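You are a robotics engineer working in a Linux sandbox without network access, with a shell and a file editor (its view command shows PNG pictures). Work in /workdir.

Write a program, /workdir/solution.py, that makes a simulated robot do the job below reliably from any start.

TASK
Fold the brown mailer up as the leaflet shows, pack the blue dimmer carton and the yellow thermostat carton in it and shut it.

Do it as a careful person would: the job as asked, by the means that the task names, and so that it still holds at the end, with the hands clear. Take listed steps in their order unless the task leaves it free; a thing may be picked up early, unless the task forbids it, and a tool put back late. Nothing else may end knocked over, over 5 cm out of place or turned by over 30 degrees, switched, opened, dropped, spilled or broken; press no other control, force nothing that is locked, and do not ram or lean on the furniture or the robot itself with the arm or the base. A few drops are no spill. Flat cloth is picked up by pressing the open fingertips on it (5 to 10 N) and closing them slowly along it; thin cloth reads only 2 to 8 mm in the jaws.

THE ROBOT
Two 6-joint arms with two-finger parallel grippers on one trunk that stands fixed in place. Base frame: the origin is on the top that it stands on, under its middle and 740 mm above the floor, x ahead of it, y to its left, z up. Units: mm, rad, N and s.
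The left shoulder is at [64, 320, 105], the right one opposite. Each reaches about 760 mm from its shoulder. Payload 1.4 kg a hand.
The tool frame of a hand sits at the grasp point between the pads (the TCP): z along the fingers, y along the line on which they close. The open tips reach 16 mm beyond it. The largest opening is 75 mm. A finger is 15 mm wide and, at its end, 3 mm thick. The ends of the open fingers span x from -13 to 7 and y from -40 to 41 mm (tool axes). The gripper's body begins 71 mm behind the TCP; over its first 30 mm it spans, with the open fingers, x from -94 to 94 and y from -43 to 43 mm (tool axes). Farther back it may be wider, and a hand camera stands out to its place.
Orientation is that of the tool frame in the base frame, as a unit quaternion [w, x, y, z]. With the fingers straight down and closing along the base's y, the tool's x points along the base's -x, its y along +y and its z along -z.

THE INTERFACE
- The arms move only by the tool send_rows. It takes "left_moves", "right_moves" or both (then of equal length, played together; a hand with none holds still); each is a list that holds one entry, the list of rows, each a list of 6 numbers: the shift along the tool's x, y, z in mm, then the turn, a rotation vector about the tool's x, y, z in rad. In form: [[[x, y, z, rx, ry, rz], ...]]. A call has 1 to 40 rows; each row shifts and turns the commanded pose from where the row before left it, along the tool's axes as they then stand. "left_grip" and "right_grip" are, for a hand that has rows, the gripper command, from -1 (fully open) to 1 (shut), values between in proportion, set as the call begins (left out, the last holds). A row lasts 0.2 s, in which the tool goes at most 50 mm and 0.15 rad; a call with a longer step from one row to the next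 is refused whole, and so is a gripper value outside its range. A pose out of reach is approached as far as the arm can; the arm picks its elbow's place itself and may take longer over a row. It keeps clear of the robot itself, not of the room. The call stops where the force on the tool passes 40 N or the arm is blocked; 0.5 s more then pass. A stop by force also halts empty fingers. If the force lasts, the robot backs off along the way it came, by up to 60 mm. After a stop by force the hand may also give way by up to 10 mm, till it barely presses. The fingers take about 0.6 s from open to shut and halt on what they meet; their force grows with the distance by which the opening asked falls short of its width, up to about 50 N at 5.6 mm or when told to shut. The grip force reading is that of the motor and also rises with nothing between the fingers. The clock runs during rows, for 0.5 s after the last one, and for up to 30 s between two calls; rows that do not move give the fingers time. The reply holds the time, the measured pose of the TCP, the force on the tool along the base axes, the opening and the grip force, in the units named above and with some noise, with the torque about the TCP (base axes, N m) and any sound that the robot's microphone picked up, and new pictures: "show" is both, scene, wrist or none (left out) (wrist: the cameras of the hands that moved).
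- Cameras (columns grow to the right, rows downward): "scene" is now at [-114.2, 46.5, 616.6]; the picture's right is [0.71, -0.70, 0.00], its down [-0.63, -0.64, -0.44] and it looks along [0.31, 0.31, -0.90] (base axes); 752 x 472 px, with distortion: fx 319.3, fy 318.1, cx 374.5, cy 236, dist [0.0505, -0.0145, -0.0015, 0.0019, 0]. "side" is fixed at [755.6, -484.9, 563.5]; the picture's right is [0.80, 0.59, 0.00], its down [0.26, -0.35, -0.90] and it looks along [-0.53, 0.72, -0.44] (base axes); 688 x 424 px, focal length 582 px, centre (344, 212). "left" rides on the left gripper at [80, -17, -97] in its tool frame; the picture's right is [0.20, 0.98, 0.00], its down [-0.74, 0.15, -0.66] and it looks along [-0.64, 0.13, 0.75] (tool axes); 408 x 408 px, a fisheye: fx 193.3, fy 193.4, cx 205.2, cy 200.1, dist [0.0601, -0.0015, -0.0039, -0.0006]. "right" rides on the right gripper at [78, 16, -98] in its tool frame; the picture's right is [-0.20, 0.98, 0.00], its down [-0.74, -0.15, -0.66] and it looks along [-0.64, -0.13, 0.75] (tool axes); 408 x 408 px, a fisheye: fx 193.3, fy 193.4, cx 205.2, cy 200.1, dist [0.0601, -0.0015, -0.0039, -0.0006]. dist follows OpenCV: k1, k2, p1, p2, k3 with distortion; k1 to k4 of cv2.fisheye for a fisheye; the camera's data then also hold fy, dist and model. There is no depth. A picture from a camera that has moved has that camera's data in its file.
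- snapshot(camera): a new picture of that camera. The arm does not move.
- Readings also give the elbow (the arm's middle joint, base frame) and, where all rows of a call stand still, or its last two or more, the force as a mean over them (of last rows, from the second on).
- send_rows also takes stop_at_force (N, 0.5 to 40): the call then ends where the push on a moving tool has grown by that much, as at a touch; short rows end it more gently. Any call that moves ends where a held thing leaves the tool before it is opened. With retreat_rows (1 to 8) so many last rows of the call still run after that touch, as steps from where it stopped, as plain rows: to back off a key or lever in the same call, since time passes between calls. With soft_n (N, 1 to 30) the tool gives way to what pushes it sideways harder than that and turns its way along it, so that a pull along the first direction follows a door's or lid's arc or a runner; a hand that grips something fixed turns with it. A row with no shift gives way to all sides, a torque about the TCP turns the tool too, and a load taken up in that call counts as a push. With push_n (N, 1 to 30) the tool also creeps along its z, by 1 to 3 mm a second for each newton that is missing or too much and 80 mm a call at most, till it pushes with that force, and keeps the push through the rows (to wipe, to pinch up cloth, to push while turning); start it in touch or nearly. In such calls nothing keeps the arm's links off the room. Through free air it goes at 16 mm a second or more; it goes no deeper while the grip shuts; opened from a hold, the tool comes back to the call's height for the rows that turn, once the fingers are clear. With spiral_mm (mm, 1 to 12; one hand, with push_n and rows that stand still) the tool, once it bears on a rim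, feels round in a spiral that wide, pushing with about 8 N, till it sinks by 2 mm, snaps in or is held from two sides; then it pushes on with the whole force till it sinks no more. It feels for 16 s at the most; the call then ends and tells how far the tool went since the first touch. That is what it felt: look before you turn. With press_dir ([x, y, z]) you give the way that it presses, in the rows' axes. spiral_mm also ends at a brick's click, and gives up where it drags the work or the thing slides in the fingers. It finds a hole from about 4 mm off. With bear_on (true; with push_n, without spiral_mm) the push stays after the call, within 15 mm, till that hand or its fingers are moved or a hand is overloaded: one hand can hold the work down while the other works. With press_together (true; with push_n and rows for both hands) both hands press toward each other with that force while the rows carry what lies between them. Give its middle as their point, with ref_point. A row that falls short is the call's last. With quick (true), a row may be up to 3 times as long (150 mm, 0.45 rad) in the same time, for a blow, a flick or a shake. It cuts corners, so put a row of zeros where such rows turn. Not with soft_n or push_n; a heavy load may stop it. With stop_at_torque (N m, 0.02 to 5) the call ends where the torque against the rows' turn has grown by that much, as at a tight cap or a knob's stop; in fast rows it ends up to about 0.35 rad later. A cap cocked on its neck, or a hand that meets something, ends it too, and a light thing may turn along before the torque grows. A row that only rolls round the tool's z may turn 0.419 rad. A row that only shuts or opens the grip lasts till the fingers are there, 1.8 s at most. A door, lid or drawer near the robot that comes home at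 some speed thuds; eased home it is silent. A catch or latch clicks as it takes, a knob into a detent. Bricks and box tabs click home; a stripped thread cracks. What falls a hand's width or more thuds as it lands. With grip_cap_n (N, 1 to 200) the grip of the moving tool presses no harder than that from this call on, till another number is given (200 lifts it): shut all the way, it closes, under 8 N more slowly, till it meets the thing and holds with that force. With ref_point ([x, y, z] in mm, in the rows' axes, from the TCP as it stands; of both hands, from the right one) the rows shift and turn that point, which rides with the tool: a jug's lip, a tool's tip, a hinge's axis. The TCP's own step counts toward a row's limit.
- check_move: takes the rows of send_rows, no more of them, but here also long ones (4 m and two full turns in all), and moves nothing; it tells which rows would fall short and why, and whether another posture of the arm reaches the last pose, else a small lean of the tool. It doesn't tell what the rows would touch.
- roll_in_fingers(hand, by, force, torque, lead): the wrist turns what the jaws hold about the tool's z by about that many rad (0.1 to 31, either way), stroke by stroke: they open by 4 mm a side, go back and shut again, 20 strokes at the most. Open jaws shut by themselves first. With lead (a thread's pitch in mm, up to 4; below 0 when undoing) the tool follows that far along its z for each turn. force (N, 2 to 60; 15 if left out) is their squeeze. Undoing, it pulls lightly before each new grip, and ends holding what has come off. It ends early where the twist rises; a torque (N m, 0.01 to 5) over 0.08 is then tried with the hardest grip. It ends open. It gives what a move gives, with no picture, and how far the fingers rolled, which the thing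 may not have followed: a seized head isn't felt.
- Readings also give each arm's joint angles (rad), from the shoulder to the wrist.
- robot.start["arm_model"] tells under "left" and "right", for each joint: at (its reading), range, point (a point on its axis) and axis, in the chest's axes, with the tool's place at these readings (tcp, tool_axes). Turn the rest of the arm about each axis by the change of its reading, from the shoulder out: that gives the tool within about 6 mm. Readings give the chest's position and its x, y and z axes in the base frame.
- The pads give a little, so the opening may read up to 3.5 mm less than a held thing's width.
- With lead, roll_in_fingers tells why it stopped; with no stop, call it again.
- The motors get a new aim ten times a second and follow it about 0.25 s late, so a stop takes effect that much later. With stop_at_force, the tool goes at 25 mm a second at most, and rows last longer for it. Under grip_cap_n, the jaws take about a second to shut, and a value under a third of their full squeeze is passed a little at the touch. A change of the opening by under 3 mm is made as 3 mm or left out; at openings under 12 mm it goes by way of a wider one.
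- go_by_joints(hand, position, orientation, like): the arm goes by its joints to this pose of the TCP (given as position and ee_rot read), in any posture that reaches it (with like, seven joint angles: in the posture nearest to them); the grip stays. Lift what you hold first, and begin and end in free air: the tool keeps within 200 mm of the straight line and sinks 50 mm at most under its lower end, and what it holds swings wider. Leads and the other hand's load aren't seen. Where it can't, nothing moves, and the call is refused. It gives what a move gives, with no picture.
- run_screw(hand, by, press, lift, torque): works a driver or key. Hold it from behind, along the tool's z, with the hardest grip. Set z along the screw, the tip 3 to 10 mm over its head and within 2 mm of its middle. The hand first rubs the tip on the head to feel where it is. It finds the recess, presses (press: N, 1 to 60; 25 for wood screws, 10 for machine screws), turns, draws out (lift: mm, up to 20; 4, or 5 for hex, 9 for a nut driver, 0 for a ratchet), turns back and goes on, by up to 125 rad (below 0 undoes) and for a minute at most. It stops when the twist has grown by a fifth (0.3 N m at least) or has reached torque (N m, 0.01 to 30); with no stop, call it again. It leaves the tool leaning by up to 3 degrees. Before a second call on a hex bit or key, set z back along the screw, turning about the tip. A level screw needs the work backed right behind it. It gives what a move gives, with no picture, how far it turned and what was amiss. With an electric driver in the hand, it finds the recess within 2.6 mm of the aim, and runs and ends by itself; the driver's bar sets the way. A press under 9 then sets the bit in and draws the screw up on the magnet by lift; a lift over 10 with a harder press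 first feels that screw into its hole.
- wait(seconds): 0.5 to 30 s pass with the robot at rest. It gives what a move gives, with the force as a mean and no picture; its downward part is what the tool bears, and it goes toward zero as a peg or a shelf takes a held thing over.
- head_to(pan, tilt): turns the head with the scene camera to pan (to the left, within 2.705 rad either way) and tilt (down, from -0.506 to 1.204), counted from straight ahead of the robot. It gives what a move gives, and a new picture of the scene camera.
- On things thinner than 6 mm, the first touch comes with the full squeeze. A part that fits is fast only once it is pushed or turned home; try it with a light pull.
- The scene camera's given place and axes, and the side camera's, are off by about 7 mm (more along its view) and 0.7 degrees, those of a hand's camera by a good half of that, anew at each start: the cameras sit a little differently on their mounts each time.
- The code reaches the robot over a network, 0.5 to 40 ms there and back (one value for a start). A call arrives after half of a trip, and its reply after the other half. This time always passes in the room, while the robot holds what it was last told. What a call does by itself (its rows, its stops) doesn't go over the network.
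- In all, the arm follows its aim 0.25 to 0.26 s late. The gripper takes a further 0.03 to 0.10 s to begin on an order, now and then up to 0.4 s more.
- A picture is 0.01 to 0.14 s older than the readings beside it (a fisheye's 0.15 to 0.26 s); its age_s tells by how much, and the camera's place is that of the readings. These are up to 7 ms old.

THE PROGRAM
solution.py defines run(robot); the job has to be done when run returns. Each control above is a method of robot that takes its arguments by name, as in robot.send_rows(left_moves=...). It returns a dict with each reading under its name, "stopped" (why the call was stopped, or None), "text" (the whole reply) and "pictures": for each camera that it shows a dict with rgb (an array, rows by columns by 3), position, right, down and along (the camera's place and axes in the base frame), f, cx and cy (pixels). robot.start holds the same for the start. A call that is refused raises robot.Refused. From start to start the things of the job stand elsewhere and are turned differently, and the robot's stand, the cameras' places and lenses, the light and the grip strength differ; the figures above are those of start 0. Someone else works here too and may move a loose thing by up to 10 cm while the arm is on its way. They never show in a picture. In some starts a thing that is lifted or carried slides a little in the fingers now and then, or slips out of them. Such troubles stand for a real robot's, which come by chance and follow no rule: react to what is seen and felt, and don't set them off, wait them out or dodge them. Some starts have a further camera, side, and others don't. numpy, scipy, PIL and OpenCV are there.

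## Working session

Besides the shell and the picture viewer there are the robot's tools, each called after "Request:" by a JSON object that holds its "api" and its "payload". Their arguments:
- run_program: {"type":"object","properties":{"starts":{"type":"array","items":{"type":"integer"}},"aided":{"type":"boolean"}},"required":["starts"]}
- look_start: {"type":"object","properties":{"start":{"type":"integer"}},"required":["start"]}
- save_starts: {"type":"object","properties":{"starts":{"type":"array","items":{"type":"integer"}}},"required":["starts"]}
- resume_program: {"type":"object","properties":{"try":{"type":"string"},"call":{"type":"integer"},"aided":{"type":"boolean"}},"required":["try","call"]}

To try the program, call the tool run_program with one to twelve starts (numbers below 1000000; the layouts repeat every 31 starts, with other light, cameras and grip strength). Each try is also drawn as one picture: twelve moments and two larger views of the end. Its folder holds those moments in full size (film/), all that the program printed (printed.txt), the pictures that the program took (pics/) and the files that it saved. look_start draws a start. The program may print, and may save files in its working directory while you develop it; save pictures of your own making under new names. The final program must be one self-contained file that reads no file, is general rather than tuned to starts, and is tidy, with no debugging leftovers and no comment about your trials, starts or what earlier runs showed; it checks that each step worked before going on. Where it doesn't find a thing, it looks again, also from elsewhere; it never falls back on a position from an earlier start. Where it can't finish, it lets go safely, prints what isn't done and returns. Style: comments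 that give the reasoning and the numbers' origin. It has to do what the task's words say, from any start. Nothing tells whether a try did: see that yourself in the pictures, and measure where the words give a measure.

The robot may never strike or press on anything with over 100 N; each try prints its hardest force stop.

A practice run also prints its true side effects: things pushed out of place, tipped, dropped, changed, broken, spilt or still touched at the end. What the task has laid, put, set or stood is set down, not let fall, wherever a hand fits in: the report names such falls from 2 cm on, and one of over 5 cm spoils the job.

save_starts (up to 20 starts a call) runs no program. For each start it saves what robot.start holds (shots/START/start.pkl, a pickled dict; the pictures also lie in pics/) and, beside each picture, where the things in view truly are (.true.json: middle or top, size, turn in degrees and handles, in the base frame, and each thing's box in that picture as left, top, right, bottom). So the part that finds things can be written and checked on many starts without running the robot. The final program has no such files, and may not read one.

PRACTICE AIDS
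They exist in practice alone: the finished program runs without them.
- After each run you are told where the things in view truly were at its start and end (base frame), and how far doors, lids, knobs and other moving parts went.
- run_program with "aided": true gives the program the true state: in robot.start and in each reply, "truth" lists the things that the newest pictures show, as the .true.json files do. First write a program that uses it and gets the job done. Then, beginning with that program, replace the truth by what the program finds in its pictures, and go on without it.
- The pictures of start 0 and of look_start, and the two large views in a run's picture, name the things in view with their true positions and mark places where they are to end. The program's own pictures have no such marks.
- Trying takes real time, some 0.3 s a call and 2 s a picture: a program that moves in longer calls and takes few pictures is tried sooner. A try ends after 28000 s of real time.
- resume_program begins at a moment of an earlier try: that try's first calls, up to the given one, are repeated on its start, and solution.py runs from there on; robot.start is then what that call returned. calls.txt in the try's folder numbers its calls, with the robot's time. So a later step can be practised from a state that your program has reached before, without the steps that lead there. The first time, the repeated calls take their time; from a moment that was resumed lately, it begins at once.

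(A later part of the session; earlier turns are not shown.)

```bash
cd /workdir; python3 tmp/lg.py 088_start8 250 299 | cut -c1-170; python3 tmp/lg.py 088_start22 252 310 | cut -c1-170
```

```text
250 t573 head | M=307,-7,-90 lfe=85 lbe=86 rbe=80 rfe=86 fw=76 bw=70 llw=-1 tf=-1  
251 t581  | l -251,-12,47 e-1,-3,1 F-1,-2,0 w0 |   
252 t585  | r 32,-9,87 e0,0,-2 F1,-2,-0 w0 |   
253 t586 head |   
254 t588  | r 20,-8,13 e-2,1,1 F1,-1,1 w0 |   
255 t592  | r 25,-12,-1 e-53,39,44 F2,-2,17 w0 |   
256 t593  | l -241,-8,12 e0,1,3 F-1,1,1 w0 |   
257 t594  | l -241,-8,1 e0,1,10 F0,2,8 w0 |   
258 t597  | l -227,-10,1 e-47,-6,-3 F-11,1,4 w0 |   
259 t599  | l -209,-10,48 e-42,-6,-1 F-10,-2,4 w0 | M=307,-9,-90 liw=33 lwt=14  
260 t600  | l -200,-10,54 e-38,-6,3 F-8,0,7 w0 | liw=50 lwt=8  
261 t602  | l -251,-8,29 e0,0,3 F0,0,0 w0 | liw=22 lwt=1  
262 t606  | l -198,-9,28 e-1,0,-2 F-2,2,-0 w50 |   
263 t607  | l -150,-8,48 e-8,2,-9 F-4,8,-2 w50 | liw=26 lwt=5 low=20  
264 t608  | l -151,-7,43 e-8,2,-3 F-4,0,2 w20 | liw=23 lwt=4 low=29  
265 t610  | l -155,-7,37 e-7,2,-3 F-3,-2,3 w2 g59 | liw=9 lwt=0 low=31  
266 t618  | l -161,-7,12 e0,3,5 F-2,-2,2 w2 g59 | liw=30 lwt=85 low=0  
267 t620  | l -160,-6,27 e-4,3,-1 F3,8,1 w2 g59 | liw=20 lwt=50 low=17  
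268 t621  | l -145,-10,47 e-3,-1,-4 F1,2,-2 w35 | liw=21 lwt=48 low=18  
269 t622  | l -161,-10,112 e1,0,-2 F3,6,2 w35 | liw=22 low=11  
270 t624  | l -201,-8,53 e-1,1,1 F-2,3,2 w0 |   
271 t631  | l -146,-10,17 e-7,4,-0 F-4,1,3 w0 | liw=34 lwt=116 low=0  
272 t633  | l -205,-9,65 e1,0,0 F1,-1,-0 w0 | liw=23 lwt=66 low=10  
273 t635  | r 28,-9,84 e-1,0,-5 F0,-1,-1 w0 |   
274 t639  |   
275 t642  |   
276 t643 head |   
277 t651  | r 243,-14,47 e0,-2,0 F1,0,-0 w0 |   
278 t655  | l -39,-8,91 e0,0,2 F0,0,1 w0 |   
279 t656 head |   
280 t658  | l -28,-7,14 e1,2,2 F-1,0,2 w0 |   
281 t661  | l -34,-7,4 e50,45,51 F-1,1,18 w0 |   
282 t663  | r 233,-12,10 e0,0,1 F0,0,2 w0 |   
283 t664  | r 233,-11,-3 e0,1,6 F1,1,6 w0 |   
284 t667  | r 221,-12,1 e45,-6,-4 F10,-1,4 w0 |   
285 t668  | r 203,-12,46 e43,-6,-3 F9,0,5 w0 | riw=32 rwt=13  
286 t670  | r 185,-12,58 e33,-7,3 F7,1,9 w0 | riw=63 rwt=4  
287 t672  | r 241,-12,28 e-1,0,2 F0,0,1 w0 | riw=31 rwt=1 row=1  
288 t675  | r 188,-12,29 e0,0,-1 F6,5,0 w50 | rwt=2 row=0  
289 t677  | r 144,-9,46 e12,3,-12 F7,1,0 w50 g2 | riw=40 rwt=6 row=16  
290 t678  | r 148,-9,40 e12,3,-6 F8,-1,4 w20 g2 | M=307,-8,-90 riw=28 rwt=2 row=25  
291 t680  | r 151,-9,34 e11,3,-6 F8,-3,4 w2 g59 | riw=15 rwt=1 row=27  
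292 t688  | r 154,-9,10 e1,2,3 F2,-1,2 w2 g59 | riw=20 rwt=96 row=1  
293 t689  | r 153,-7,26 e5,5,-2 F-3,3,1 w2 g59 | riw=16 rwt=56 row=16  
294 t691  | r 136,-12,46 e2,-1,-4 F-1,1,-1 w35 | riw=28 row=15  
295 t692  | r 151,-12,111 e-2,0,-3 F0,0,-0 w35 | rwt=55 row=10  
296 t694  | l -36,-10,85 e2,-2,-4 F1,-1,-1 w0 |   
297 t697  |   
298 t701  |   
299 t702 head |   
252 t606 head | M=306,140,-80 lbe=79 l=11 tf=1 bw=74 rlw=-1 lfe=87 fw=75 rbe=83 rfe=88  
253 t614  | r 253,-9,46 e4,0,-1 F1,-2,-0 w0 |   
254 t616  | l -33,-7,91 e0,0,2 F-3,-4,-3 w0 |   
255 t617 head |   
256 t619  | l -22,-7,16 e0,1,4 F0,-1,3 w0 |   
257 t623  | l -27,-12,-1 e46,49,37 F0,2,18 w0 | M=306,141,-80  
258 t624  | r 243,-8,12 e2,1,3 F0,1,1 w0 |   
259 t626  | r 241,-8,1 e1,2,10 F1,1,6 w0 |   
260 t629  | r 225,-10,1 e53,-7,-4 F9,1,3 w0 |   
261 t631  | r 208,-10,46 e50,-6,1 F9,-1,4 w0 | riw=28 rwt=16  
262 t632  | r 191,-10,58 e41,-6,8 F8,1,9 w0 | riw=59 rwt=6  
263 t634  | r 248,-9,24 e-1,0,-2 F-4,8,-0 w0 | riw=27 rwt=2  
264 t638  | r 195,-9,30 e0,0,-0 F3,7,-1 w50 | riw=28 row=1  
265 t640  | r 152,-10,44 e13,-1,-13 F4,1,-4 w50 | riw=40 row=11 rwt=8  
266 t641  | r 157,-8,39 e14,1,-7 F6,0,1 w20 | M=306,142,-80 riw=31 row=21 rwt=5  
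267 t642  | r 158,-8,33 e10,1,-7 F4,-1,2 w2 g60 | riw=16 row=26 rwt=-1  
268 t650  | r 162,-9,15 e1,1,8 F4,-3,1 w2 g60 | bw=71 riw=45 row=4 rwt=67  
269 t652  | r 160,-7,26 e5,2,-2 F-5,7,0 w2 g60 | riw=30 row=15 rwt=42  
270 t653  | r 145,-10,46 e4,0,-4 F2,-4,-3 w35 | riw=28 row=19 rwt=38  
271 t655  | r 160,-8,112 e0,1,-3 F2,-3,-5 w35 | row=11 rwt=37  
272 t656  | r 200,-9,54 e1,0,2 F1,2,3 w0 | l=10  
273 t664  | r 163,-10,7 e25,6,-5 F11,-1,4 w0 | riw=29 row=0 rwt=55  
274 t666  | r 205,-10,61 e1,0,-4 F-1,0,-1 w0 | riw=28 row=9 rwt=37  
275 t668  | l -31,-8,87 e0,0,-2 F1,-1,-1 w0 | M=306,141,-80  
276 t671  |   
277 t673  | r 461,-86,108 e-1,2,-2 F-1,0,-1 w75 | tf=0  
278 t674 head |   
279 t683  | l -43,-80,90 e0,0,1 F0,0,1 w50 |   
280 t684 head |   
281 t686  | l -44,-66,37 e-1,-1,1 F-3,-5,-2 w50 |   
282 t688  | l -44,-67,36 e0,-1,1 F-1,0,-0 w2 g60 | bw=72 fw=74  
283 t690  | l -42,-66,37 e-2,0,-0 F-2,-1,1 w2 g60 | M=294,86,-89  
284 t691  | l -44,-66,37 e-1,1,2 F-1,-1,1 w40 | M=295,83,-89 fw=75  
285 t693  | l -43,-82,88 e0,1,-0 F-2,1,-2 w40 |   
286 t696  |   
287 t697 head |   
288 t704  | l -244,-8,49 e1,1,2 F-2,1,1 w0 |   
289 t708  | r 37,-5,91 e1,2,2 F6,-3,-2 w0 |   
290 t709 head |   
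291 t711  | r 25,-6,15 e-1,1,3 F0,0,3 w0 |   
292 t715  | r 30,-6,3 e-53,36,54 F1,0,16 w0 |   
293 t716  | l -237,-9,12 e-1,0,3 F-1,1,2 w0 |   
294 t718  | l -237,-8,-1 e-1,1,8 F-1,0,6 w0 |   
295 t721  | l -224,-8,1 e-45,7,-1 F-10,-2,4 w0 |   
296 t722  | l -204,-8,48 e-39,3,0 F-9,1,6 w0 | liw=36 lwt=12  
297 t723  | l -192,-8,56 e-33,3,4 F-7,1,8 w0 | liw=56 lwt=6  
298 t725  | l -245,-10,30 e-1,-1,4 F0,0,1 w0 | liw=25 lwt=1  
299 t729  | l -191,-9,30 e-1,0,-0 F-3,2,-1 w50 |   
300 t731  | l -147,-6,52 e-13,3,-6 F-7,1,1 w51 g2 | liw=48 lwt=11 low=15  
301 t732  | l -161,-7,37 e-20,6,-10 F-8,-1,3 w20 g5 | r 29,-6,4 e-51,35,55 F2,0,17 w0 | M=296,79,-90 liw=53 lwt=12 low=7 fw=76 rwt=36 rfe=87  
302 t733  | l -176,-7,26 e-24,8,-14 F-8,0,2 w3 g10 | r 27,-6,4 e-48,34,55 F3,0,17 w0 | M=296,73,-91 liw=38 lwt=6 low=4 row=8  
303 t742  | l -156,-5,23 e9,11,16 F2,-1,11 w3 g10 | liw=112 lwt=1 low=0 bw=71  
304 t743  | l -164,-6,30 e-5,10,2 F-1,5,-0 w3 g9 | liw=80 lwt=3 low=4  
305 t744  | l -148,-14,48 e-3,1,-3 F1,2,-2 w35 | liw=74 lwt=4 low=10  
306 t746  | l -163,-15,113 e1,1,-2 F1,-4,-4 w35 | liw=64 lwt=2 low=2  
307 t748  | r 30,-8,85 e2,-1,-4 F0,-1,3 w0 | M=296,74,-91  
308 t750  | riw=27  
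309 t754  |   
310 t755 head |   
```

```bash
cd /workdir; for s in 2 5 6; do echo "=== $s"; cut -c1-220 runs/088_start$s/out.txt | grep -v "^   [0-9]* t[0-9]* seen\|^survey\|plan.*here [0-9.]* cpu"; done
```

```text
=== 2
wall 01:55:39
   plan raise the back wall: here inf -> [210.  -5. -26.] 0.79 cpu8
== 66 t139 raise the back wall #1
## a flap could not be lifted by its edge
100 t221 seen [215.  -7.] -27 d0.000 s0.98 e[-0.5  0.7] -0.6 f38
   plan raise the back wall: here 1.02 -> [210.  15. -26.] 0.72 cpu26
== 108 t245 raise the back wall #2
## the fingers missed the tuck
129 t282 seen [218.  21.] -22 d0.000 s0.99 e[-0.1  0. ] -0.2 f37 be--8(0)
   plan raise the back wall: here 1.84 -> [195.  35. -26.] 0.77 cpu37
== 137 t307 raise the back wall #3
  !! call 144 raise the back wall: stopped in row 3 (right hand): the force on the tool passed its limit at 40 N (the readings are from after the stop); the commanded pose is now the measured one
## stopped in row 3 (right hand): the force on the tool passed its limit at 40 N (the readings are from after the stop); the commanded pose is now the measured one
152 t331 seen [194.  36.] -25 d0.000 s0.98 e[-0.7 -0.6] -0.5 f30 be--8(0)
   plan raise the back wall: here 1.15 -> [195.  35. -16.] 0.79 cpu49
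== 160 t357 raise the back wall #4
## the fingers missed the tuck
181 t394 seen [192.  54.] -9 d0.000 s0.97 e[-0.6  0.9] -0.3 f35 be--10(1)
   plan raise the back wall: here inf -> [210.  55. -16.] 0.94 cpu62
== 197 t435 raise the back wall #5
## the fingers missed the tuck
218 t472 seen [217.  69.] -15 d0.000 s1.00 e[0.1 0.7] -0.5 f36 be--7(1)
## could not raise the back wall
## Not done: raise the back wall; raise the front wall; fold the right ears in; fold the left ears in; crease the right side wall; crease the left side wall; roll the right side wall over; roll the left side wall over; p
calls 218 t 471.6 cpu 72 02:15:02
=== 5
wall 01:57:35
   plan raise the back wall: here inf -> [285. -15. 196.] 0.30 cpu4
35 t79 seen [184. -52.] 134 d0.000 s0.95 e[1.6 1.2] -0.6 
== 70 t163 raise the back wall #1
## a flap could not be lifted by its edge
104 t239 seen [277. -11.] -171 d0.000 s0.99 e[2.4 0.6] -0.7 f16
== 104 t239 raise the back wall #2
## a flap could not be lifted by its edge
138 t320 seen [278. -13.] -171 d0.000 s1.00 e[2.1 1. ] 0.1 f42
   plan raise the back wall: here 0.90 -> [300. -15. 196.] 0.34 cpu27
== 146 t344 raise the back wall #3
## the fingers missed the tuck
164 t378 seen [298. -25.] -167 d0.000 s1.00 e[2.4 0.5] -0.5 f41
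   plan raise the back wall: here 0.77 -> [285.  15. -16.] 0.36 cpu36
== 180 t421 raise the back wall #4
## the fingers missed the tuck
198 t456 seen [283.  20.] -21 d0.000 s1.00 e[3.  1.1] 0.2 f39 be--7(0)
== 198 t456 raise the back wall #5
## the fingers missed the tuck
216 t496 seen [284.  27.] -20 d0.000 s1.00 e[2.7 1.4] -0.1 f39
## could not raise the back wall
## Not done: raise the back wall; raise the front wall; fold the left ears in; fold the right ears in; crease the left side wall; crease the right side wall; roll the left side wall over; roll the right side wall over; p
calls 216 t 495.5 cpu 52 02:16:04
=== 6
wall 01:57:40
   plan raise the back wall: here inf -> [285. -15. 196.] 0.30 cpu4
== 59 t123 raise the back wall #1
96 t216 seen [286. -14.] -164 d0.000 s1.00 e[2.8 1.4] -0.4 f30 b90 be+-35 be--24
== 96 t216 raise the front wall #1
114 t275 seen [286. -14.] -165 d0.003 s1.00 e[2.5 0.9] -0.6 f90 b91 fe+-0(-38) be+-35 fe--36 be--24
   plan fold the right ears in: here inf -> [295.   0. -90.] 0.30 cpu23
123 t303 seen [296.   1.] -90 d0.000 s1.00 e[ 2.2 -0. ] -0.1 f89 b86 fe+-38 be+-36 fe--37 be--36
132 t326 seen [298.   1.] -90 d0.000 s1.00 e[2.1 1. ] 0.1 f88 b86 fe+-39 be+-36 fe--39 be--36
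141 t349 seen [299.   1.] -90 d0.000 s1.00 e[ 2.2 -0. ] 0.3 f87 b86 fe+-39 be+-36 fe--38 be--36
150 t372 seen [299.   0.] -90 d0.000 s1.00 e[1.6 0.2] 0.3 f85 b86 fe+-38 be+-36 fe--38 be--36
159 t394 seen [300.  -0.] -90 d0.000 s1.00 e[ 1.8 -0. ] 0.3 f83 b86 fe+-39 be+-36 fe--37 be--36
168 t416 seen [299.   1.] -90 d0.000 s1.00 e[3.  0.6] 0.2 f81 b86 fe+-39 be+-36 fe--38 be--35
177 t438 seen [300.   1.] -90 d0.000 s1.00 e[2.7 0.7] 0.1 f78 b86 fe+-36 be+-36 fe--36 be--35
186 t459 seen [297.   0.] -90 d0.000 s1.00 e[2.2 0.3] 0.2 f77 b84 fe+-34 be+-36 fe--32 be--36
195 t481 seen [296.  -0.] -90 d0.000 s1.00 e[ 2.5 -0. ] 0.1 f76 b84 fe+-34 be+-36 fe--31 be--36
## there is no room to fold the right ears in
## Not done: fold the right ears in; fold the left ears in; crease the right side wall; crease the left side wall; roll the right side wall over; roll the left side wall over; pack the blue dimmer carton; pack the yellow
calls 195 t 481.1 cpu 79 02:15:50
```

```bash
cd /workdir; python3 tmp/lg.py 088_start5 70 164 | cut -c1-170
```

```text
70 t163 head | M=274,-9,-170  
71 t168  | r -20,95,52 e2,2,3 F4,2,-0 w0 |   
72 t171  | l -54,-154,47 e1,-3,0 F0,0,0 w0 |   
73 t172 head |   
74 t173  | r -23,94,18 e0,2,6 F-3,-2,1 w0 |   
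75 t176  | r -15,96,-2 e-28,-12,40 F0,3,21 w0 |   
76 t178  | l -56,-135,10 e-1,0,1 F0,-1,2 w0 |   
77 t179  | l -55,-135,-3 e-1,0,6 F-1,-1,6 w0 |   
78 t182  | l -57,-121,1 e15,-60,-13 F0,-10,4 w0 |   
79 t185  | l -68,-26,120 e-1,-3,-0 F2,-2,-2 w0 | fw=-1 row=1  
80 t188  | l -56,-144,26 e-2,-1,0 F-1,0,0 w0 |   
81 t189  | l -56,-136,10 e-1,-1,1 F0,-1,2 w0 |   
82 t191  | l -55,-135,1 e-1,-1,10 F-2,0,10 w0 | M=274,-8,-170  
83 t194  | l -56,-121,2 e16,-61,-13 F-1,-10,6 w0 | M=274,-9,-170 fw=0  
84 t197  | l -70,-26,121 e-3,-3,-0 F1,-2,-2 w0 | M=274,-8,-170 fw=-1  
85 t200  | l -55,-143,27 e-1,-1,1 F0,-1,1 w0 |   
86 t201  | l -56,-136,10 e-2,-2,1 F5,-3,-1 w0 |   
87 t202  | l -56,-135,1 e-1,-1,10 F-2,0,9 w0 |   
88 t206  | l -57,-120,2 e15,-60,-12 F-4,-7,6 w0 | fw=0  
89 t208  | l -70,-26,119 e-3,-4,-1 F1,-2,-1 w0 |   
90 t211  | l -55,-143,27 e0,-1,1 F0,0,1 w0 |   
91 t212  | l -56,-136,10 e-1,-2,1 F0,0,2 w0 |   
92 t214  | l -56,-135,2 e-1,-1,11 F-2,0,10 w0 |   
93 t217  | l -57,-121,2 e15,-61,-13 F0,-10,4 w0 | fw=1  
94 t220  | l -69,-27,117 e-2,-4,-3 F1,-1,-2 w0 | M=275,-8,-170 fw=16  
95 t223  | l -53,-143,28 e0,-1,2 F0,0,1 w0 |   
96 t224  |   
97 t225  | l -54,-143,27 e0,-1,-0 F-2,2,0 w20 | M=274,-8,-170  
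98 t227  | l -50,-147,90 e1,-1,-3 F0,0,-2 w20 |   
99 t229  | r -15,97,1 e0,-1,3 F3,1,-1 w0 |   
100 t230  | r -15,90,4 e-1,-4,5 F1,0,0 w20 | M=275,-12,-170  
101 t232  | r -7,105,62 e2,-2,1 F-1,0,-1 w20 |   
102 t235  |   
103 t238  |   
104 t239 head |   
105 t249  | r -19,95,51 e2,3,2 F2,1,0 w0 |   
106 t252  | l -55,-153,47 e2,-3,0 F1,-3,-0 w0 |   
107 t253 head |   
108 t254  | r -23,94,16 e-2,2,4 F0,1,0 w0 |   
109 t257  | r -17,96,-2 e-29,-13,40 F0,3,22 w0 | M=275,-12,-171  
110 t259  | l -54,-137,10 e0,-1,1 F1,-2,1 w0 |   
111 t260  | l -54,-137,1 e-1,-1,10 F-3,1,10 w0 |   
112 t264  | l -56,-121,2 e16,-59,-12 F-1,-10,5 w0 |   
113 t266  | l -58,-57,94 e8,-30,-27 F1,-5,-9 w0 | M=276,-14,-171 tilt16 fw=76 row=0 low=1 bw=15  
114 t269  | l -54,-143,27 e0,-1,1 F0,0,0 w0 | M=275,-11,-171 fw=36 row=1 low=0 bw=0 l=1  
115 t270  | l -54,-135,10 e0,-1,1 F0,0,1 w0 |   
116 t272  | l -55,-135,1 e-1,0,10 F-1,0,10 w0 |   
117 t275  | l -62,-88,13 e9,-27,-1 F2,-6,5 w0 | fw=67  
118 t278  | l -64,-33,108 e3,-10,-12 F3,-4,-4 w0 | fw=38 l=0  
119 t281  | l -53,-143,26 e0,0,-0 F-1,1,1 w0 |   
120 t282  | l -54,-136,10 e-1,-1,1 F0,0,1 w0 |   
121 t284  | l -54,-136,1 e0,-1,10 F-3,1,12 w0 |   
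122 t287  | l -60,-84,13 e11,-23,-1 F-6,-2,6 w0 | fw=70  
123 t290  | l -67,-32,113 e0,-9,-8 F-2,2,1 w0 | fw=39  
124 t292  | l -51,-142,25 e2,1,-1 F0,0,0 w0 |   
125 t293  | l -53,-137,9 e0,-2,0 F2,-2,2 w0 |   
126 t295  | l -53,-136,1 e0,-1,10 F-1,-1,10 w0 |   
127 t298  | l -62,-80,14 e10,-19,-1 F2,-5,4 w0 | fw=74  
128 t301  | l -68,-37,107 e-1,-13,-14 F2,-4,-3 w0 | fw=40 bw=1 l=1  
129 t304  | l -53,-145,25 e1,-2,-1 F-1,1,1 w0 |   
130 t305  |   
131 t307  | l -51,-146,23 e2,-1,-2 F0,0,0 w20 |   
132 t308  | l -49,-149,84 e1,-1,-6 F-1,2,-1 w20 |   
133 t310  | r -17,96,1 e0,-1,2 F1,1,-1 w0 | l=0  
134 t312  | r -17,88,3 e-1,-6,5 F0,0,1 w20 | M=276,-14,-171  
135 t313  | r -8,104,62 e2,-3,1 F0,0,-0 w20 |   
136 t316  | rwt=-1  
137 t319  |   
138 t320 head |   
139 t330  | r 0,265,53 e2,1,4 F1,0,-0 w0 |   
140 t335  | l -57,-53,47 e0,-2,-2 F-4,5,2 w0 |   
141 t336 head |   
142 t338  | l -58,-52,12 e-1,-1,-0 F1,0,2 w0 | r -3,266,16 e0,1,4 F1,0,2 w0 |   
143 t339  | l -58,-51,4 e0,0,10 F-2,2,9 w0 | r -3,266,-0 e-1,2,6 F1,0,2 w0 | bw=0 l=-1  
144 t342  | l -63,-53,3 e19,0,13 F4,-3,6 w0 | r -29,272,4 e9,-1,8 F4,0,2 w0 | M=298,-17,-165  
145 t343  | l -61,-54,41 e2,-1,-7 F0,1,-2 w0 | r -28,273,48 e1,1,-1 F-1,0,-1 w0 | M=299,-17,-165  
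146 t344 head |   
147 t347  | r -1,310,114 e0,1,4 F2,-3,-1 w0 | row=0  
148 t350  | l -53,-113,82 e2,0,-1 F-2,1,1 w50 |   
149 t351 head |   
150 t353  | l -55,-83,23 e-1,-1,1 F1,-2,3 w50 |   
151 t355  | l -56,-82,23 e-1,-1,1 F-1,-1,3 w2 g51 | M=298,-17,-165 fw=41 bw=1  
152 t357  | l -56,-85,21 e-9,13,22 F0,1,5 w2 g52 | M=296,-19,-166 fw=40  
153 t358  | l -54,-79,23 e-24,41,47 F1,-5,14 w2 g52 | M=296,-25,-166 fw=52  
154 t360  | r -1,282,95 e-1,3,5 F0,0,1 w0 |   
155 t361  | r 0,279,44 e0,1,5 F1,0,1 w72 |   
156 t362  | r 1,255,33 e1,2,2 F-6,9,-1 w50 |   
157 t365  | r 2,190,133 e1,2,2 F-2,1,1 w50 |   
158 t367  | r 3,198,123 e2,-1,6 F1,-2,0 w0 |   
159 t368  | l -56,-77,27 e-2,2,4 F-2,0,1 w2 g52 | M=296,-26,-166  
160 t370  | l -54,-79,25 e0,0,1 F-1,1,1 w22 | fw=40  
161 t372  | l -45,-113,72 e2,-2,-5 F5,-2,-3 w22 |   
162 t374  | rwt=0  
163 t377  |   
164 t378 head |   
```

```bash
cd /workdir; cat src/j_job.py
```

```text
# ------------------------------------------------------------------ the job

# The mailer's poses that leave the joints most room: lid to one side while the walls are raised, then away from the robot.
SIDEWAYS = (vec(285, -15, 196 * RAD), vec(285, 15, -16 * RAD))
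FACING = (vec(295, 0, -90 * RAD),)
PARKS = ((230, 400), (200, 470), (330, 450), (120, 520), (300, 330))      # ahead and aside
HEAD = vec(-100, 0, 617)
EASY = .3                                # strain that is not worth moving the mailer for


def apart(a, b):
    """How much two poses of the mailer differ, on the scale of strain: 200 mm or 60 degrees count as one."""
    return np.linalg.norm(a[:2] - b[:2]) / 200 + abs(wrap(a[2] - b[2])) / (60 * RAD)


class Step:
    """A part of the job: how it is done, how to tell that it is, and where. Its place has to suit all `trials`."""

    def __init__(self, name, act, done, places=FACING, trials=None, needed=True):
        self.name, self.act, self.done, self.places, self.trials, self.needed = name, act, done, places, trials or [act], needed
        self.tried_at = []

    def is_open(self, mailer):
        return not self.done(mailer) and (self.needed or len(self.tried_at) < 2)

    def dislike(self, pose):
        """How far a pose is from the ideal; a place where the step has failed more than once counts as farther."""
        failures = sum(np.exp(-(apart(pose, tried) / .25) ** 2) for tried in self.tried_at)
        return min(apart(pose, ideal) for ideal in self.places) / 2 + .4 * max(failures - 1, 0)


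class Job:
    def __init__(self, robot):
        self.body = Body(robot)
        self.survey = Survey(self.body)
        self.cartons = [Carton('blue', 'dimmer', (50, 75, 22), 27), Carton('yellow', 'thermostat', (42, 62, 18), -35)]
        self.mailer = self.room = self.obstacles = None
        self.left_to_do = ['find the mailer']

    # -- looking

    def know(self, mailer):
        self.mailer = mailer
        around = [self.room] + [carton for carton in self.cartons if not (carton.packed or carton.lies_in(mailer) or self.holder(carton))]
        self.body.things = around + [mailer]
        self.obstacles = cKDTree(as_balls(around)[:, :3])

    def holder(self, carton):
        return next((arm for arm in self.body.arms if arm.load is carton), None)

    def others(self):
        """What else may look like card."""
        return self.room.patches

    def park(self, arms, showing, choice=0):
        """Take arms aside, to where they hide least of some points from the head; a later choice takes them elsewhere."""
        things, rays = as_balls(self.body.things), showing - HEAD
        rays /= np.linalg.norm(rays, axis=1)[:, None]
        for arm in sorted(arms, key=lambda arm: -arm.pose()[0][2]):           # the upper hand is the freer one
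            options = []
            for k, place in enumerate(PARKS):
                pose = parked(arm, *place)
                balls = arm.balls(arm.nearest(pose)[0], 75)
                to = balls[:, :3] - HEAD
                hidden = (rays @ to.T > np.sqrt((to ** 2).sum(1) - balls[:, 3] ** 2)).any(1).mean()
                options.append((hidden + max(0, 1 - gap_between(balls, things) / 30) + .01 * k, pose))
            options.sort(key=lambda option: option[0])
            pose = options[min(choice, len(options) - 1)][1]
            if np.linalg.norm(arm.aim()[0] - pose[0]) > 10:
                self.body.travel(arm, pose, None if arm.load else 75)

    def look(self, before=None):
        """See where and how the mailer stands, beginning from what is expected, and from what it was `before`."""
        guesses, found = [self.mailer], []
        for choice in range(3):
            try:
                self.park(self.body.arms, self.mailer.cloud(), choice)
            except Trouble as trouble:
                self.recover(trouble)
            view = self.body.head_view()
            if before or any(self.mailer.angles.values()):
                mailer, sighting = see_mailer(view, guesses, self.others())
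            else:                                                        # nothing has been folded yet
                mailer, sighting = follow_mailer(view, find_blank([view]) or self.mailer, self.others())
            doubt, shown = sighting.doubt(mailer)
            found.append((doubt + max(0, .6 - shown), mailer))
            self.body.seen(mailer, doubt, shown)
            if found[-1][0] < .03:
                break
            guesses = [mailer, before or self.mailer]
        doubt, mailer = min(found, key=lambda pair: pair[0])
        if doubt > .15:
            raise Trouble('the mailer cannot be made out')
        self.know(mailer)

    def glance(self):
        """See, past the arms, whether the mailer has been moved. Gives the view, and how far (mm) its corners have gone."""
        view, before = self.body.head_view(), self.mailer
        mailer, sighting = follow_mailer(view, before, self.others())
        doubt, shown = sighting.doubt(mailer)
        self.body.seen(mailer, doubt, shown)
        if doubt > .05 or shown < .35:
            return view, None
        return view, mailer

    def check_unmoved(self):
        mailer = self.glance()[1]
        if mailer and apart(mailer.pose, self.mailer.pose) > .1:
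            self.mailer.pose = mailer.pose
            raise Trouble('the mailer has been moved')

    def look_round(self):
        """Find the blank and what stands round it. The arms hide a part, so the head looks again once they are aside."""
        def views():
            return [self.body.head_view(pan) for pan in (1, -1, 0)]

        first = views()
        blank = find_blank(first) or find_blank([self.body.head_view(pan) for pan in (1.8, .5, -.5, -1.8)])
        if not blank:
            raise Trouble('the mailer is nowhere to be seen')
        self.room = Room(first, [blank])
        self.know(blank)
        self.calibrate(range(3))
        for view in first:
            view.R, view.t = remounted(view.given, self.body.head_shift)
        second = views()
        self.room = Room(first + second, [follow_mailer(first[-1], blank, ())[0], self.mailer])
        for carton in self.cartons:
            any(carton.find(view, self.room.area(), self.room, self.mailer) for view in second + first)
        self.know(self.mailer)

    def calibrate(self, numbers):
        """Picture the blank with both hands, and with the head before and after, to be sure that it has lain still."""
        for _ in range(3):
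            self.park(self.body.arms, self.mailer.cloud())
            self.know(self.glance()[1] or self.mailer)
            shots = {arm: [] for arm in self.body.arms}
            for arm in self.body.arms:
                for number in numbers:
                    pose = survey_pose(arm, self.mailer, number)
                    if self.strain([lambda body, _: body.travel(arm, pose, 75)], 1, lying=False) < 1:
                        self.body.travel(arm, pose, 75)
                        shots[arm].append((self.body.hand_view(arm), arm.joints()))
                self.park([arm], self.mailer.cloud())
            view, mailer = self.glance()
            if mailer and apart(mailer.pose, self.mailer.pose) < .02:
                self.mailer.pose = self.survey.enter(mailer.pose, view, shots)
                self.body.surveyed(self.survey)
                if min(map(self.survey.count, self.body.arms)) >= 2 * len(self.survey.poses):
                    return
                numbers = [number + len(numbers) for number in numbers]
            elif not mailer:
                self.look()
        if min(map(self.survey.count, self.body.arms)) < 2:
            raise Trouble('the hands\' cameras cannot make out the blank')

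    # -- finding the mailer a place

    def strain(self, acts, limit, pose=None, lying=True):
        """Rehearse acts with the mailer at a pose; gives infinity once the strain passes the limit."""
        mailer, rehearsal = self.mailer.copy(), Rehearsal(self.body, self.room, self.obstacles, limit)
        mailer.pose = mailer.pose if pose is None else pose
        try:
            for act in acts:
                if lying:
                    rehearsal.lay(mailer)
                act(rehearsal, mailer)
        except Trouble:
            return np.inf
        return max(rehearsal.strain, EASY)

    def best_place(self, step, limit):
        """The mailer's pose for a step that costs least in strain and in distance from the ideal, if under the limit."""
        grid = np.mgrid[-90:61:15, -240:241:20, -40:41:10].reshape(3, -1).T * (1, 1, RAD)
        turns = [abs(wrap(ideal[2] - self.mailer.pose[2])) / 40 for ideal in step.places]
        options = [(step.dislike(ideal + off) + turn - min(turns), ideal + off) for ideal, turn in zip(step.places, turns) for off in grid]
        best = None
        for distance, pose in sorted(options, key=lambda option: option[0]):
            if distance + EASY >= limit:
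                break
            cost = distance + self.strain(step.trials, limit - distance, pose)
            if cost < limit:
                best, limit = pose, cost
        return best, limit

    def way_to(self, goal):
        """Poses that lead the mailer to a goal, by a detour if else it would sweep things or tip off the table."""
        start, shape = self.mailer.pose, within(self.mailer.pose, self.mailer.cloud())

        def cost(corners):
            total = 0
            for a, b in zip([start] + corners, corners):
                count = int(apart(a, b) * 8) + 1
                for cloud in (placed(between(a, b, u), shape) for u in np.arange(1, count + 1) / count):
                    near = 30 - min(self.obstacles.query(cloud, distance_upper_bound=30)[0].min(), 30)
                    total += (1 + (near / 8) ** 2 + (max(0, 35 - self.room.support([cloud.mean(0)])) / 8) ** 2) * apart(a, b) / count
            return total

        straight = cost([goal])
        if straight > 1.5 * apart(start, goal) + .3:
            vias = [between(start, goal, u) + (dx, dy, 0) for u in (0, .5, 1) for dx in (-60, 0, 60) for dy in (-120, -60, 0, 60, 120)]
            via = min(vias, key=lambda via: cost([via, goal]))
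            if cost([via, goal]) < .8 * straight:
                return [via, goal]
        return [goal]

    def slide(self, goal, failures):
        """One stroke of both hands toward a pose. They slip a little, so it aims a little farther; after a failure, less far."""
        start, angles = self.mailer.pose, self.mailer.angles
        points = [p for p in PRESS_POINTS if (p[1] < 0 or angles['back'] < 15) and (p[1] > -59 or angles['front'] < 15)]
        for u in (1.15, .7, .5, .35, .25, .15)[failures:]:
            for paths in islice(plan_strokes(self.body, self.room, points, start, between(start, goal, u)), 30):
                if self.strain([partial(stroke, paths=paths)], .6, lying=False) < np.inf:
                    self.body.last_look = self.check_unmoved
                    stroke(self.body, self.mailer, paths)
                    self.mailer.pose = between(start, goal, u * .8)
                    mailer = self.glance()[1]
                    return self.know(mailer) if mailer else self.look()
        raise Trouble('the hands cannot slide the blank')

    def carry(self, corners):
        """Take the mailer along a way, or as much of it as one hand can do."""
        corners = [self.mailer.pose] + corners
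        way = [between(a, b, u) for a, b in zip(corners, corners[1:]) for u in np.linspace(0, 1, int(apart(a, b) * 5) + 2)[1:]]
        for count in (len(way), len(way) // 2 + 1, len(way) // 4 + 1):
            acts = [partial(carry, way=way[:count], arm=arm, side=side, x=x)
                    for arm in self.body.arms if not arm.load for side in (arm.side, -arm.side) for x in (45, 0, -45)]
            strains = [self.strain([act], 1.2, lying=False) for act in acts]
            if min(strains) < np.inf:
                return self.perform(acts[np.argmin(strains)])
        raise Trouble('no hand can move the box')

    def place(self, step):
        """Move the mailer till it lies well for a step."""
        def cost():
            return self.strain(step.trials, 1.7) + step.dislike(self.mailer.pose)

        if self.mailer.angles['lid'] > 22:                               # a lowered lid leaves no wall to take it by
            return
        margin = .15 if self.mailer.angles['front'] > 50 else .25        # carrying is exact, sliding is not
        goal, least = self.best_place(step, min(cost() - margin, 2.5))
        self.body.planned(step, cost(), goal, least)
        failures = 0
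        for moves in range(9 if goal is not None else 0):
            try:
                way = self.way_to(goal)
                self.carry(way) if self.mailer.angles['front'] > 50 else self.slide(way[0], failures)
            except Trouble as trouble:
                failures += 1
                self.recover(trouble)
                self.look()
            if cost() < least + margin + .03 * moves or failures > 3:
                break
        if cost() == np.inf:
            raise Trouble(f'there is no room to {step.name}')

    # -- doing

    def recover(self, trouble):
        """Let go of the mailer and back off, the upper hand first: the lower one keeps it from springing away."""
        print(trouble)
        self.body.last_look = None
        for arm in sorted(self.body.arms, key=lambda arm: -arm.pose()[0][2]):
            if arm.load and not self.body.holds(arm, arm.load.size[0] - 6):
                arm.load = None
            point, R = arm.pose()
            if point[2] < 100 or gap_between(arm.balls(), as_balls([self.mailer])) < 5:
                with suppress(Trouble):
                    self.body.move({arm: (point, R)}, rest=3)
                    if not arm.load:
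                        self.body.move({arm: (point, R)}, rest=2, grip={arm: min(arm.opening + 20, 75)}, grip_cap_n=200)
                with suppress(Trouble):
                    self.body.move({arm: (point - 55 * R[:, 2] + 10 * UP, R)}, step=15)

    def perform(self, act):
        before, self.body.last_look = self.mailer.copy(), self.check_unmoved
        try:
            act(self.body, self.mailer)
        except Trouble as trouble:
            self.recover(trouble)
        self.body.last_look = None
        self.look(before)

    def find_carton(self, carton):
        pan = 0 if carton.pose is None else np.arctan2(carton.pose[1], carton.pose[0] - HEAD[0])
        for choice, pans in enumerate(([pan], [pan, 1, -1], [0, 1.8, -1.8])):
            self.park(self.body.arms, carton.cloud() if carton.pose is not None else self.mailer.cloud(), choice)
            if any(carton.find(self.body.head_view(pan), self.room.area(), self.room, self.mailer) for pan in pans):
                return self.know(self.mailer)
        raise Trouble(f'the {carton.name} is nowhere to be seen')

    def fetch(self, carton):
        """Pick a carton up. The hand's own camera has the last word on where it lies."""
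        self.find_carton(carton)
        for _ in range(3):
            grasps = [(arm, carton.pose + (0, 0, turn)) for arm in self.body.arms for turn in (0, np.pi)]
            leans = []
            for arm, carton.pose in grasps:
                poses = [Hand(self.body, arm, carton, 1).pose(z * UP, CARRYING) for z in (10, 62)]
                leans.append(max(arm.nearest(pose)[1] for pose in poses) - .1 * min(arm.room(poses), .3))
            arm, carton.pose = grasps[np.argmin(leans)]
            hand, expected = over_carton(self.body, carton, arm), carton.pose
            around = placed(expected, [(130 * cosd(a), 130 * sind(a), 20) for a in range(0, 360, 45)])
            if not carton.find(self.body.hand_view(arm), around, self.room, self.mailer):
                self.find_carton(carton)
                continue
            carton.pose[2] = expected[2] + wrap(2 * (carton.pose[2] - expected[2])) / 2
            self.body.carton_seen(carton, expected)
            if apart(carton.pose, expected) < .3:
                return take_carton(hand, carton)
        raise Trouble(f'the {carton.name} is not where it was seen')

    def pack(self, carton, body, mailer):
        arm = self.holder(carton)
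        if not arm:
            body.last_look = None
            self.fetch(carton)
            arm, body.last_look = self.holder(carton), self.check_unmoved
        self.know(mailer)
        hand, berth = Hand(body, arm, mailer, 1), vec(carton.berth, 0, 3)
        hand.reach(berth + vec(0, -6, 93), CARRYING, None)
        if not body.holds(arm, carton.size[0] - 6):
            raise Trouble(f'the {carton.name} has slipped out')
        set_down(hand, berth)
        carton.pose = np.r_[placed(mailer.pose, berth)[:2], mailer.pose[2]]
        self.find_carton(carton)
        carton.packed = carton.lies_in(mailer)

    def stages(self):
        """The leaflet's steps. Within a stage, one that has come undone is done again."""
        def past(angle, *names):
            return lambda mailer: all(mailer.angles[name] > angle for name in names)

        def ears_in(side):
            *ears, outer = side_creases(side)[:3]                        # a raised outer wall hides them
            return lambda mailer: past(55, *ears)(mailer) or past(30, outer)(mailer)

        def creased(side):
            return lambda mailer: sum(mailer.angles[name] for name in side_creases(side)[2:]) > 45

        def over_box(body, mailer):
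            for arm in body.arms:
                Rehearsal.lay(body, mailer)
                Hand(body, arm, mailer, 1).reach(vec(0, -6, 96), CARRYING)

        yield [Step('raise the back wall', raise_back_wall, past(62, 'back'), SIDEWAYS, [raise_back_wall, raise_front_wall]),
               Step('raise the front wall', raise_front_wall, past(62, 'front'), SIDEWAYS),
               Step('press the front wall home', raise_front_wall, past(78, 'front'), SIDEWAYS, needed=False)]
        # The side that has less room comes first: creased, it is shorter.
        sides = sorted((1, -1), key=lambda side: self.obstacles.query(vec(295, -200 * side, 0))[0])
        word = {1: 'right', -1: 'left'}
        yield ([Step(f'fold the {word[s]} ears in', partial(fold_ears, side=s), ears_in(s)) for s in sides]
               + [Step(f'crease the {word[s]} side wall', partial(crease_side, side=s), creased(s)) for s in sides]
               + [Step('right the long walls', partial(right_walls, side=sides[1]), past(77, 'front', 'back'), needed=False)]
               + [Step(f'roll the {word[s]} side wall over', partial(roll_side, side=s), lambda mailer, s=s: s in mailer.locked) for s in sides])
        yield [Step(f'pack the {carton.name}', partial(self.pack, carton), lambda _, carton=carton: carton.packed, trials=[over_box])
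               for carton in self.cartons]
        shutting = [lower_lid, tuck_in, press_shut]
        yield [Step('fold the wings and the tuck', fold_lid_flaps, lambda mailer: past(75, 'wing+', 'wing-')(mailer) and past(35, 'tuck')(mailer),
                    trials=[fold_lid_flaps, *shutting])]
        # Left to itself the lid springs back to under 55 degrees; only a tuck that is inside the front wall holds it lower.
        yield [Step('lower the lid', lower_lid, past(22, 'lid'), trials=shutting),
               Step('tuck the lid in', tuck_in, past(60, 'lid')), Step('press the lid shut', press_shut, past(84, 'lid'))]

    def do(self):
        self.look_round()
        self.place(next(self.stages())[0])
        self.calibrate(range(3, 6))
        self.work()

    def work(self):
        stages = list(self.stages())
        for k, stage in enumerate(stages):
            while step := next((step for step in stage if step.is_open(self.mailer)), None):
                self.left_to_do = [step.name for step in stage if step.needed and step.is_open(self.mailer)]
                self.left_to_do += [step.name for later in stages[k + 1:] for step in later if step.needed]
                if len(step.tried_at) == 5:
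                    raise Trouble(f'could not {step.name}')
                self.place(step)
                step.tried_at.append(self.mailer.pose)
                self.body.begin(step)
                self.perform(step.act)

    def give_up(self, trouble):
        """Put back what is held and take the hands away."""
        self.recover(trouble)
        for arm in self.body.arms:
            with suppress(Trouble):
                if arm.load:
                    hand = Hand(self.body, arm, arm.load, 1)
                    hand.reach(90 * UP, CARRYING, None)
                    set_down(hand, arm.load.foot * UP)
                if self.mailer:
                    self.park([arm], self.mailer.cloud())
        print('Not done:', '; '.join(self.left_to_do))


def run(robot):
    job = Job(robot)
    try:
        job.do()
        print('The mailer is folded, packed and shut.')
    except Trouble as trouble:
        job.give_up(trouble)
```

```bash
cd /workdir; python3 tmp/lg.py 088_start2 66 130 | cut -c1-170; grep -c "could not be lifted" runs/0[78]*/out.txt | grep -v ":0"; grep survey runs/088_start5/out.txt runs/088_start2/out.txt runs/088_start8/out.txt | cut -c1-330
```

```text
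66 t139 head | M=207,-6,-30  
67 t146  | l 16,95,49 e-3,3,0 F-2,0,1 w0 |   
68 t149  | r 51,-151,47 e-2,1,1 F4,2,1 w0 |   
69 t150 head |   
70 t152  | l 19,94,14 e0,2,2 F0,0,2 w0 |   
71 t154  | l 15,93,-1 e32,-7,38 F2,3,22 w0 |   
72 t156  | r 52,-135,11 e0,0,2 F2,-2,2 w0 |   
73 t158  | r 52,-136,-3 e-1,0,6 F-1,-2,9 w0 |   
74 t161  | r 50,-124,2 e-18,-78,-24 F0,-8,-1 w0 | M=207,-6,-29  
75 t164  | r 67,-18,127 e4,-2,-2 F-1,-2,-1 w0 |   
76 t167  | r 49,-147,25 e-1,-2,-1 F0,1,0 w0 |   
77 t168  | r 52,-138,10 e1,-2,1 F2,-1,2 w0 |   
78 t170  | r 51,-137,1 e0,-1,10 F1,-2,14 w0 |   
79 t174  | r 52,-124,2 e-17,-78,-24 F0,-11,-1 w0 |   
80 t176  | r 66,-18,127 e3,-3,-2 F-1,-6,-4 w0 | M=208,-7,-29 bw=1 fw=21  
81 t180  | r 49,-144,26 e0,0,-0 F0,1,1 w0 |   
82 t180  | r 49,-137,10 e1,-1,1 F0,-1,1 w0 |   
83 t182  | r 48,-138,1 e0,-1,10 F1,-1,14 w0 | lfe=-5  
84 t186  | r 50,-120,2 e-17,-75,-24 F1,-9,5 w0 | lfe=-2 bw=0 fw=24  
85 t189  | r 62,-21,128 e1,-3,-1 F0,-2,-1 w0 | M=210,-6,-28 tilt13 row=1 bw=13 fw=57  
86 t192  | r 45,-148,25 e1,-2,-1 F0,1,-0 w0 |   
87 t193  | r 46,-141,8 e1,-2,-1 F1,1,3 w0 |   
88 t194  | r 46,-141,1 e1,-2,10 F1,-1,13 w0 | fw=56  
89 t198  | r 56,-73,12 e-8,-24,-14 F-1,-1,-2 w0 | M=211,-6,-28 tilt13 fw=68  
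90 t201  | r 57,-21,128 e0,-4,-2 F1,-2,-2 w0 | M=212,-10,-27 tilt4 low=1 bw=4 fw=39  
91 t204  | r 38,-148,25 e0,-3,-1 F1,2,1 w0 | lfe=13  
92 t206  | r 38,-151,22 e0,-3,-2 F0,2,1 w0 |   
93 t207  | r 38,-151,22 e0,-3,-2 F0,2,1 w20 |   
94 t209  | r 36,-154,85 e1,-3,-4 F0,0,-1 w20 |   
95 t210  | l 18,93,1 e1,0,3 F-1,0,-0 w0 | M=212,-10,-26 bw=1 fw=38  
96 t212  | l 18,86,4 e3,-4,6 F-1,0,1 w20 | M=215,-8,-26 low=0 row=0 bw=0 fw=36  
97 t213  | l 8,100,60 e-1,-4,-1 F-1,1,-1 w20 | lfe=2  
98 t216  |   
99 t220  |   
100 t221 head |   
101 t232  | l -52,179,52 e2,3,3 F0,1,1 w0 |   
102 t236  | r 192,-33,46 e-2,-3,-3 F-2,-1,-0 w0 |   
103 t237 head |   
104 t238  | l -53,178,14 e1,2,2 F0,0,4 w0 | r 194,-30,13 e0,-1,1 F0,-1,1 w0 |   
105 t240  | l -52,178,-1 e2,2,5 F0,-1,4 w0 | r 194,-31,3 e0,-2,9 F0,0,6 w0 |   
106 t242  | l -59,182,3 e24,-10,9 F3,-3,6 w0 | r 191,-25,4 e10,-8,13 F0,-5,5 w0 | M=211,15,-25  
107 t244  | l -59,183,47 e0,1,-2 F-2,0,-2 w0 | r 189,-28,43 e-2,-2,-6 F-1,-1,-2 w0 |   
108 t245 head |   
109 t248  | l 0,310,110 e1,1,0 F-5,-6,-3 w0 | fw=35  
110 t250  | r 51,-122,77 e-2,-3,-3 F-1,2,4 w50 | lfe=-2  
111 t251 head |   
112 t252  | r 52,-120,86 e-1,-4,-4 F0,0,-2 w50 |   
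113 t254  | r 51,-118,38 e-2,-2,-1 F-1,-1,2 w72 |   
114 t255  | r 50,-94,29 e-2,-3,-1 F0,-3,-2 w50 |   
115 t256  | r 50,-73,36 e-2,-4,-3 F0,-3,0 w50 |   
116 t258  | r 50,-86,24 e-1,1,4 F0,1,1 w2 g60 | M=212,18,-24 lfe=-3 fw=37  
117 t260  | r 50,-86,22 e7,21,28 F0,-3,2 w2 g60 | M=212,17,-24 lfe=-4 fw=38  
118 t262  | r 48,-85,22 e13,51,44 F4,-5,10 w3 g60 | M=212,22,-22 lfe=-6 fw=50  
119 t263  | l 6,280,92 e0,2,2 F-5,-6,-1 w0 |   
120 t265  | l 6,279,41 e1,2,2 F-1,-1,2 w72 |   
121 t266  | l 4,254,30 e0,2,-1 F3,4,-1 w50 |   
122 t269  | l -3,191,131 e1,4,-0 F1,3,1 w50 | r 48,-85,23 e18,52,44 F3,-4,10 w2 g60 | M=217,21,-22 lfe=-7 fw=51  
123 t270  | l -2,200,121 e2,1,4 F1,0,2 w0 |   
124 t272  | r 49,-80,29 e1,5,6 F3,0,1 w2 g60 | lfe=-8  
125 t273  | r 45,-83,26 e-1,2,3 F2,1,1 w22 | M=218,21,-22 lfe=-1 fw=38  
126 t275  | r 36,-120,72 e-1,-2,-4 F-1,1,-2 w22 | fw=36  
127 t278  |   
128 t280  |   
129 t282 head |   
130 t294  | l -53,222,51 e1,2,2 F0,1,1 w0 |   
runs/080_start8/out.txt:3
runs/084_start2/out.txt:1
runs/084_start22/out.txt:4
runs/085_start25/out.txt:2
runs/088_start2/out.txt:1
runs/088_start5/out.txt:2
runs/088_start5/out.txt:survey [1, 3, 3] [ 0.1  0.1  0.2  3.2 -1.5 -1.4 13.2 -1.7 -3.6] [ 0.1 -0.2 -0.  -1.2  1.1 -1.5 -5.9  1.1 -4.1] [-0.7 -2.4  0.6  0.2 -1.8  1.6] [0.1] [ 2.1 -0.2]
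runs/088_start5/out.txt:survey [2, 6, 6] [ 0.   0.3  0.2  3.2 -1.8 -1.4 12.6 -1.6 -3.6] [ 0.1  0.1 -0.  -1.5  1.  -1.5 -6.4  0.5 -1.7] [-0.8 -1.8  0.7  0.4 -1.7  1.3] [-0.] [2.4 0.2]
runs/088_start2/out.txt:survey [1, 3, 3] [ 0.7  0.1  0.1  1.   2.4  0.2  1.6  4.5 -5. ] [-0.4  0.5  0.  -0.3  0.4 -3.7 -7.   4.5 -0.6] [ -0.3 -13.    6.2  -2.5  -0.7   0.5] [0.3] [-1.1  1.6]
runs/088_start2/out.txt:survey [2, 6, 6] [ 0.8  0.1  0.3  0.7  2.4  0.3  1.4  2.8 -3.5] [-0.3  0.3  0.1 -0.1  0.6 -3.7 -5.1  3.  -1. ] [ -3.1 -10.6   7.1  -1.5   0.5   0.3] [0.4] [-0.6 -0.4]
runs/088_start8/out.txt:survey [1, 3, 3] [  0.3  -0.2  -0.1  -5.9  -0.6  -1.1 -26.    1.3  -1.1] [-0.3 -0.1 -0.   1.2 -0.8 -4.6  4.7  2.1 -5.1] [ 5.  -1.9 -0.6 -0.1  0.8  2.5] [0.3] [1.1 2.5]
runs/088_start8/out.txt:survey [2, 6, 5] [  0.1   0.3   0.   -6.1  -1.   -1.1 -26.7   1.7   0.6] [-0.3 -0.1 -0.2  1.3 -0.9 -4.5  4.7  2.5 -5.3] [ 6.3 -1.5  0.  -0.1  0.4  2.5] [-0.3] [1.2 3.6]
```

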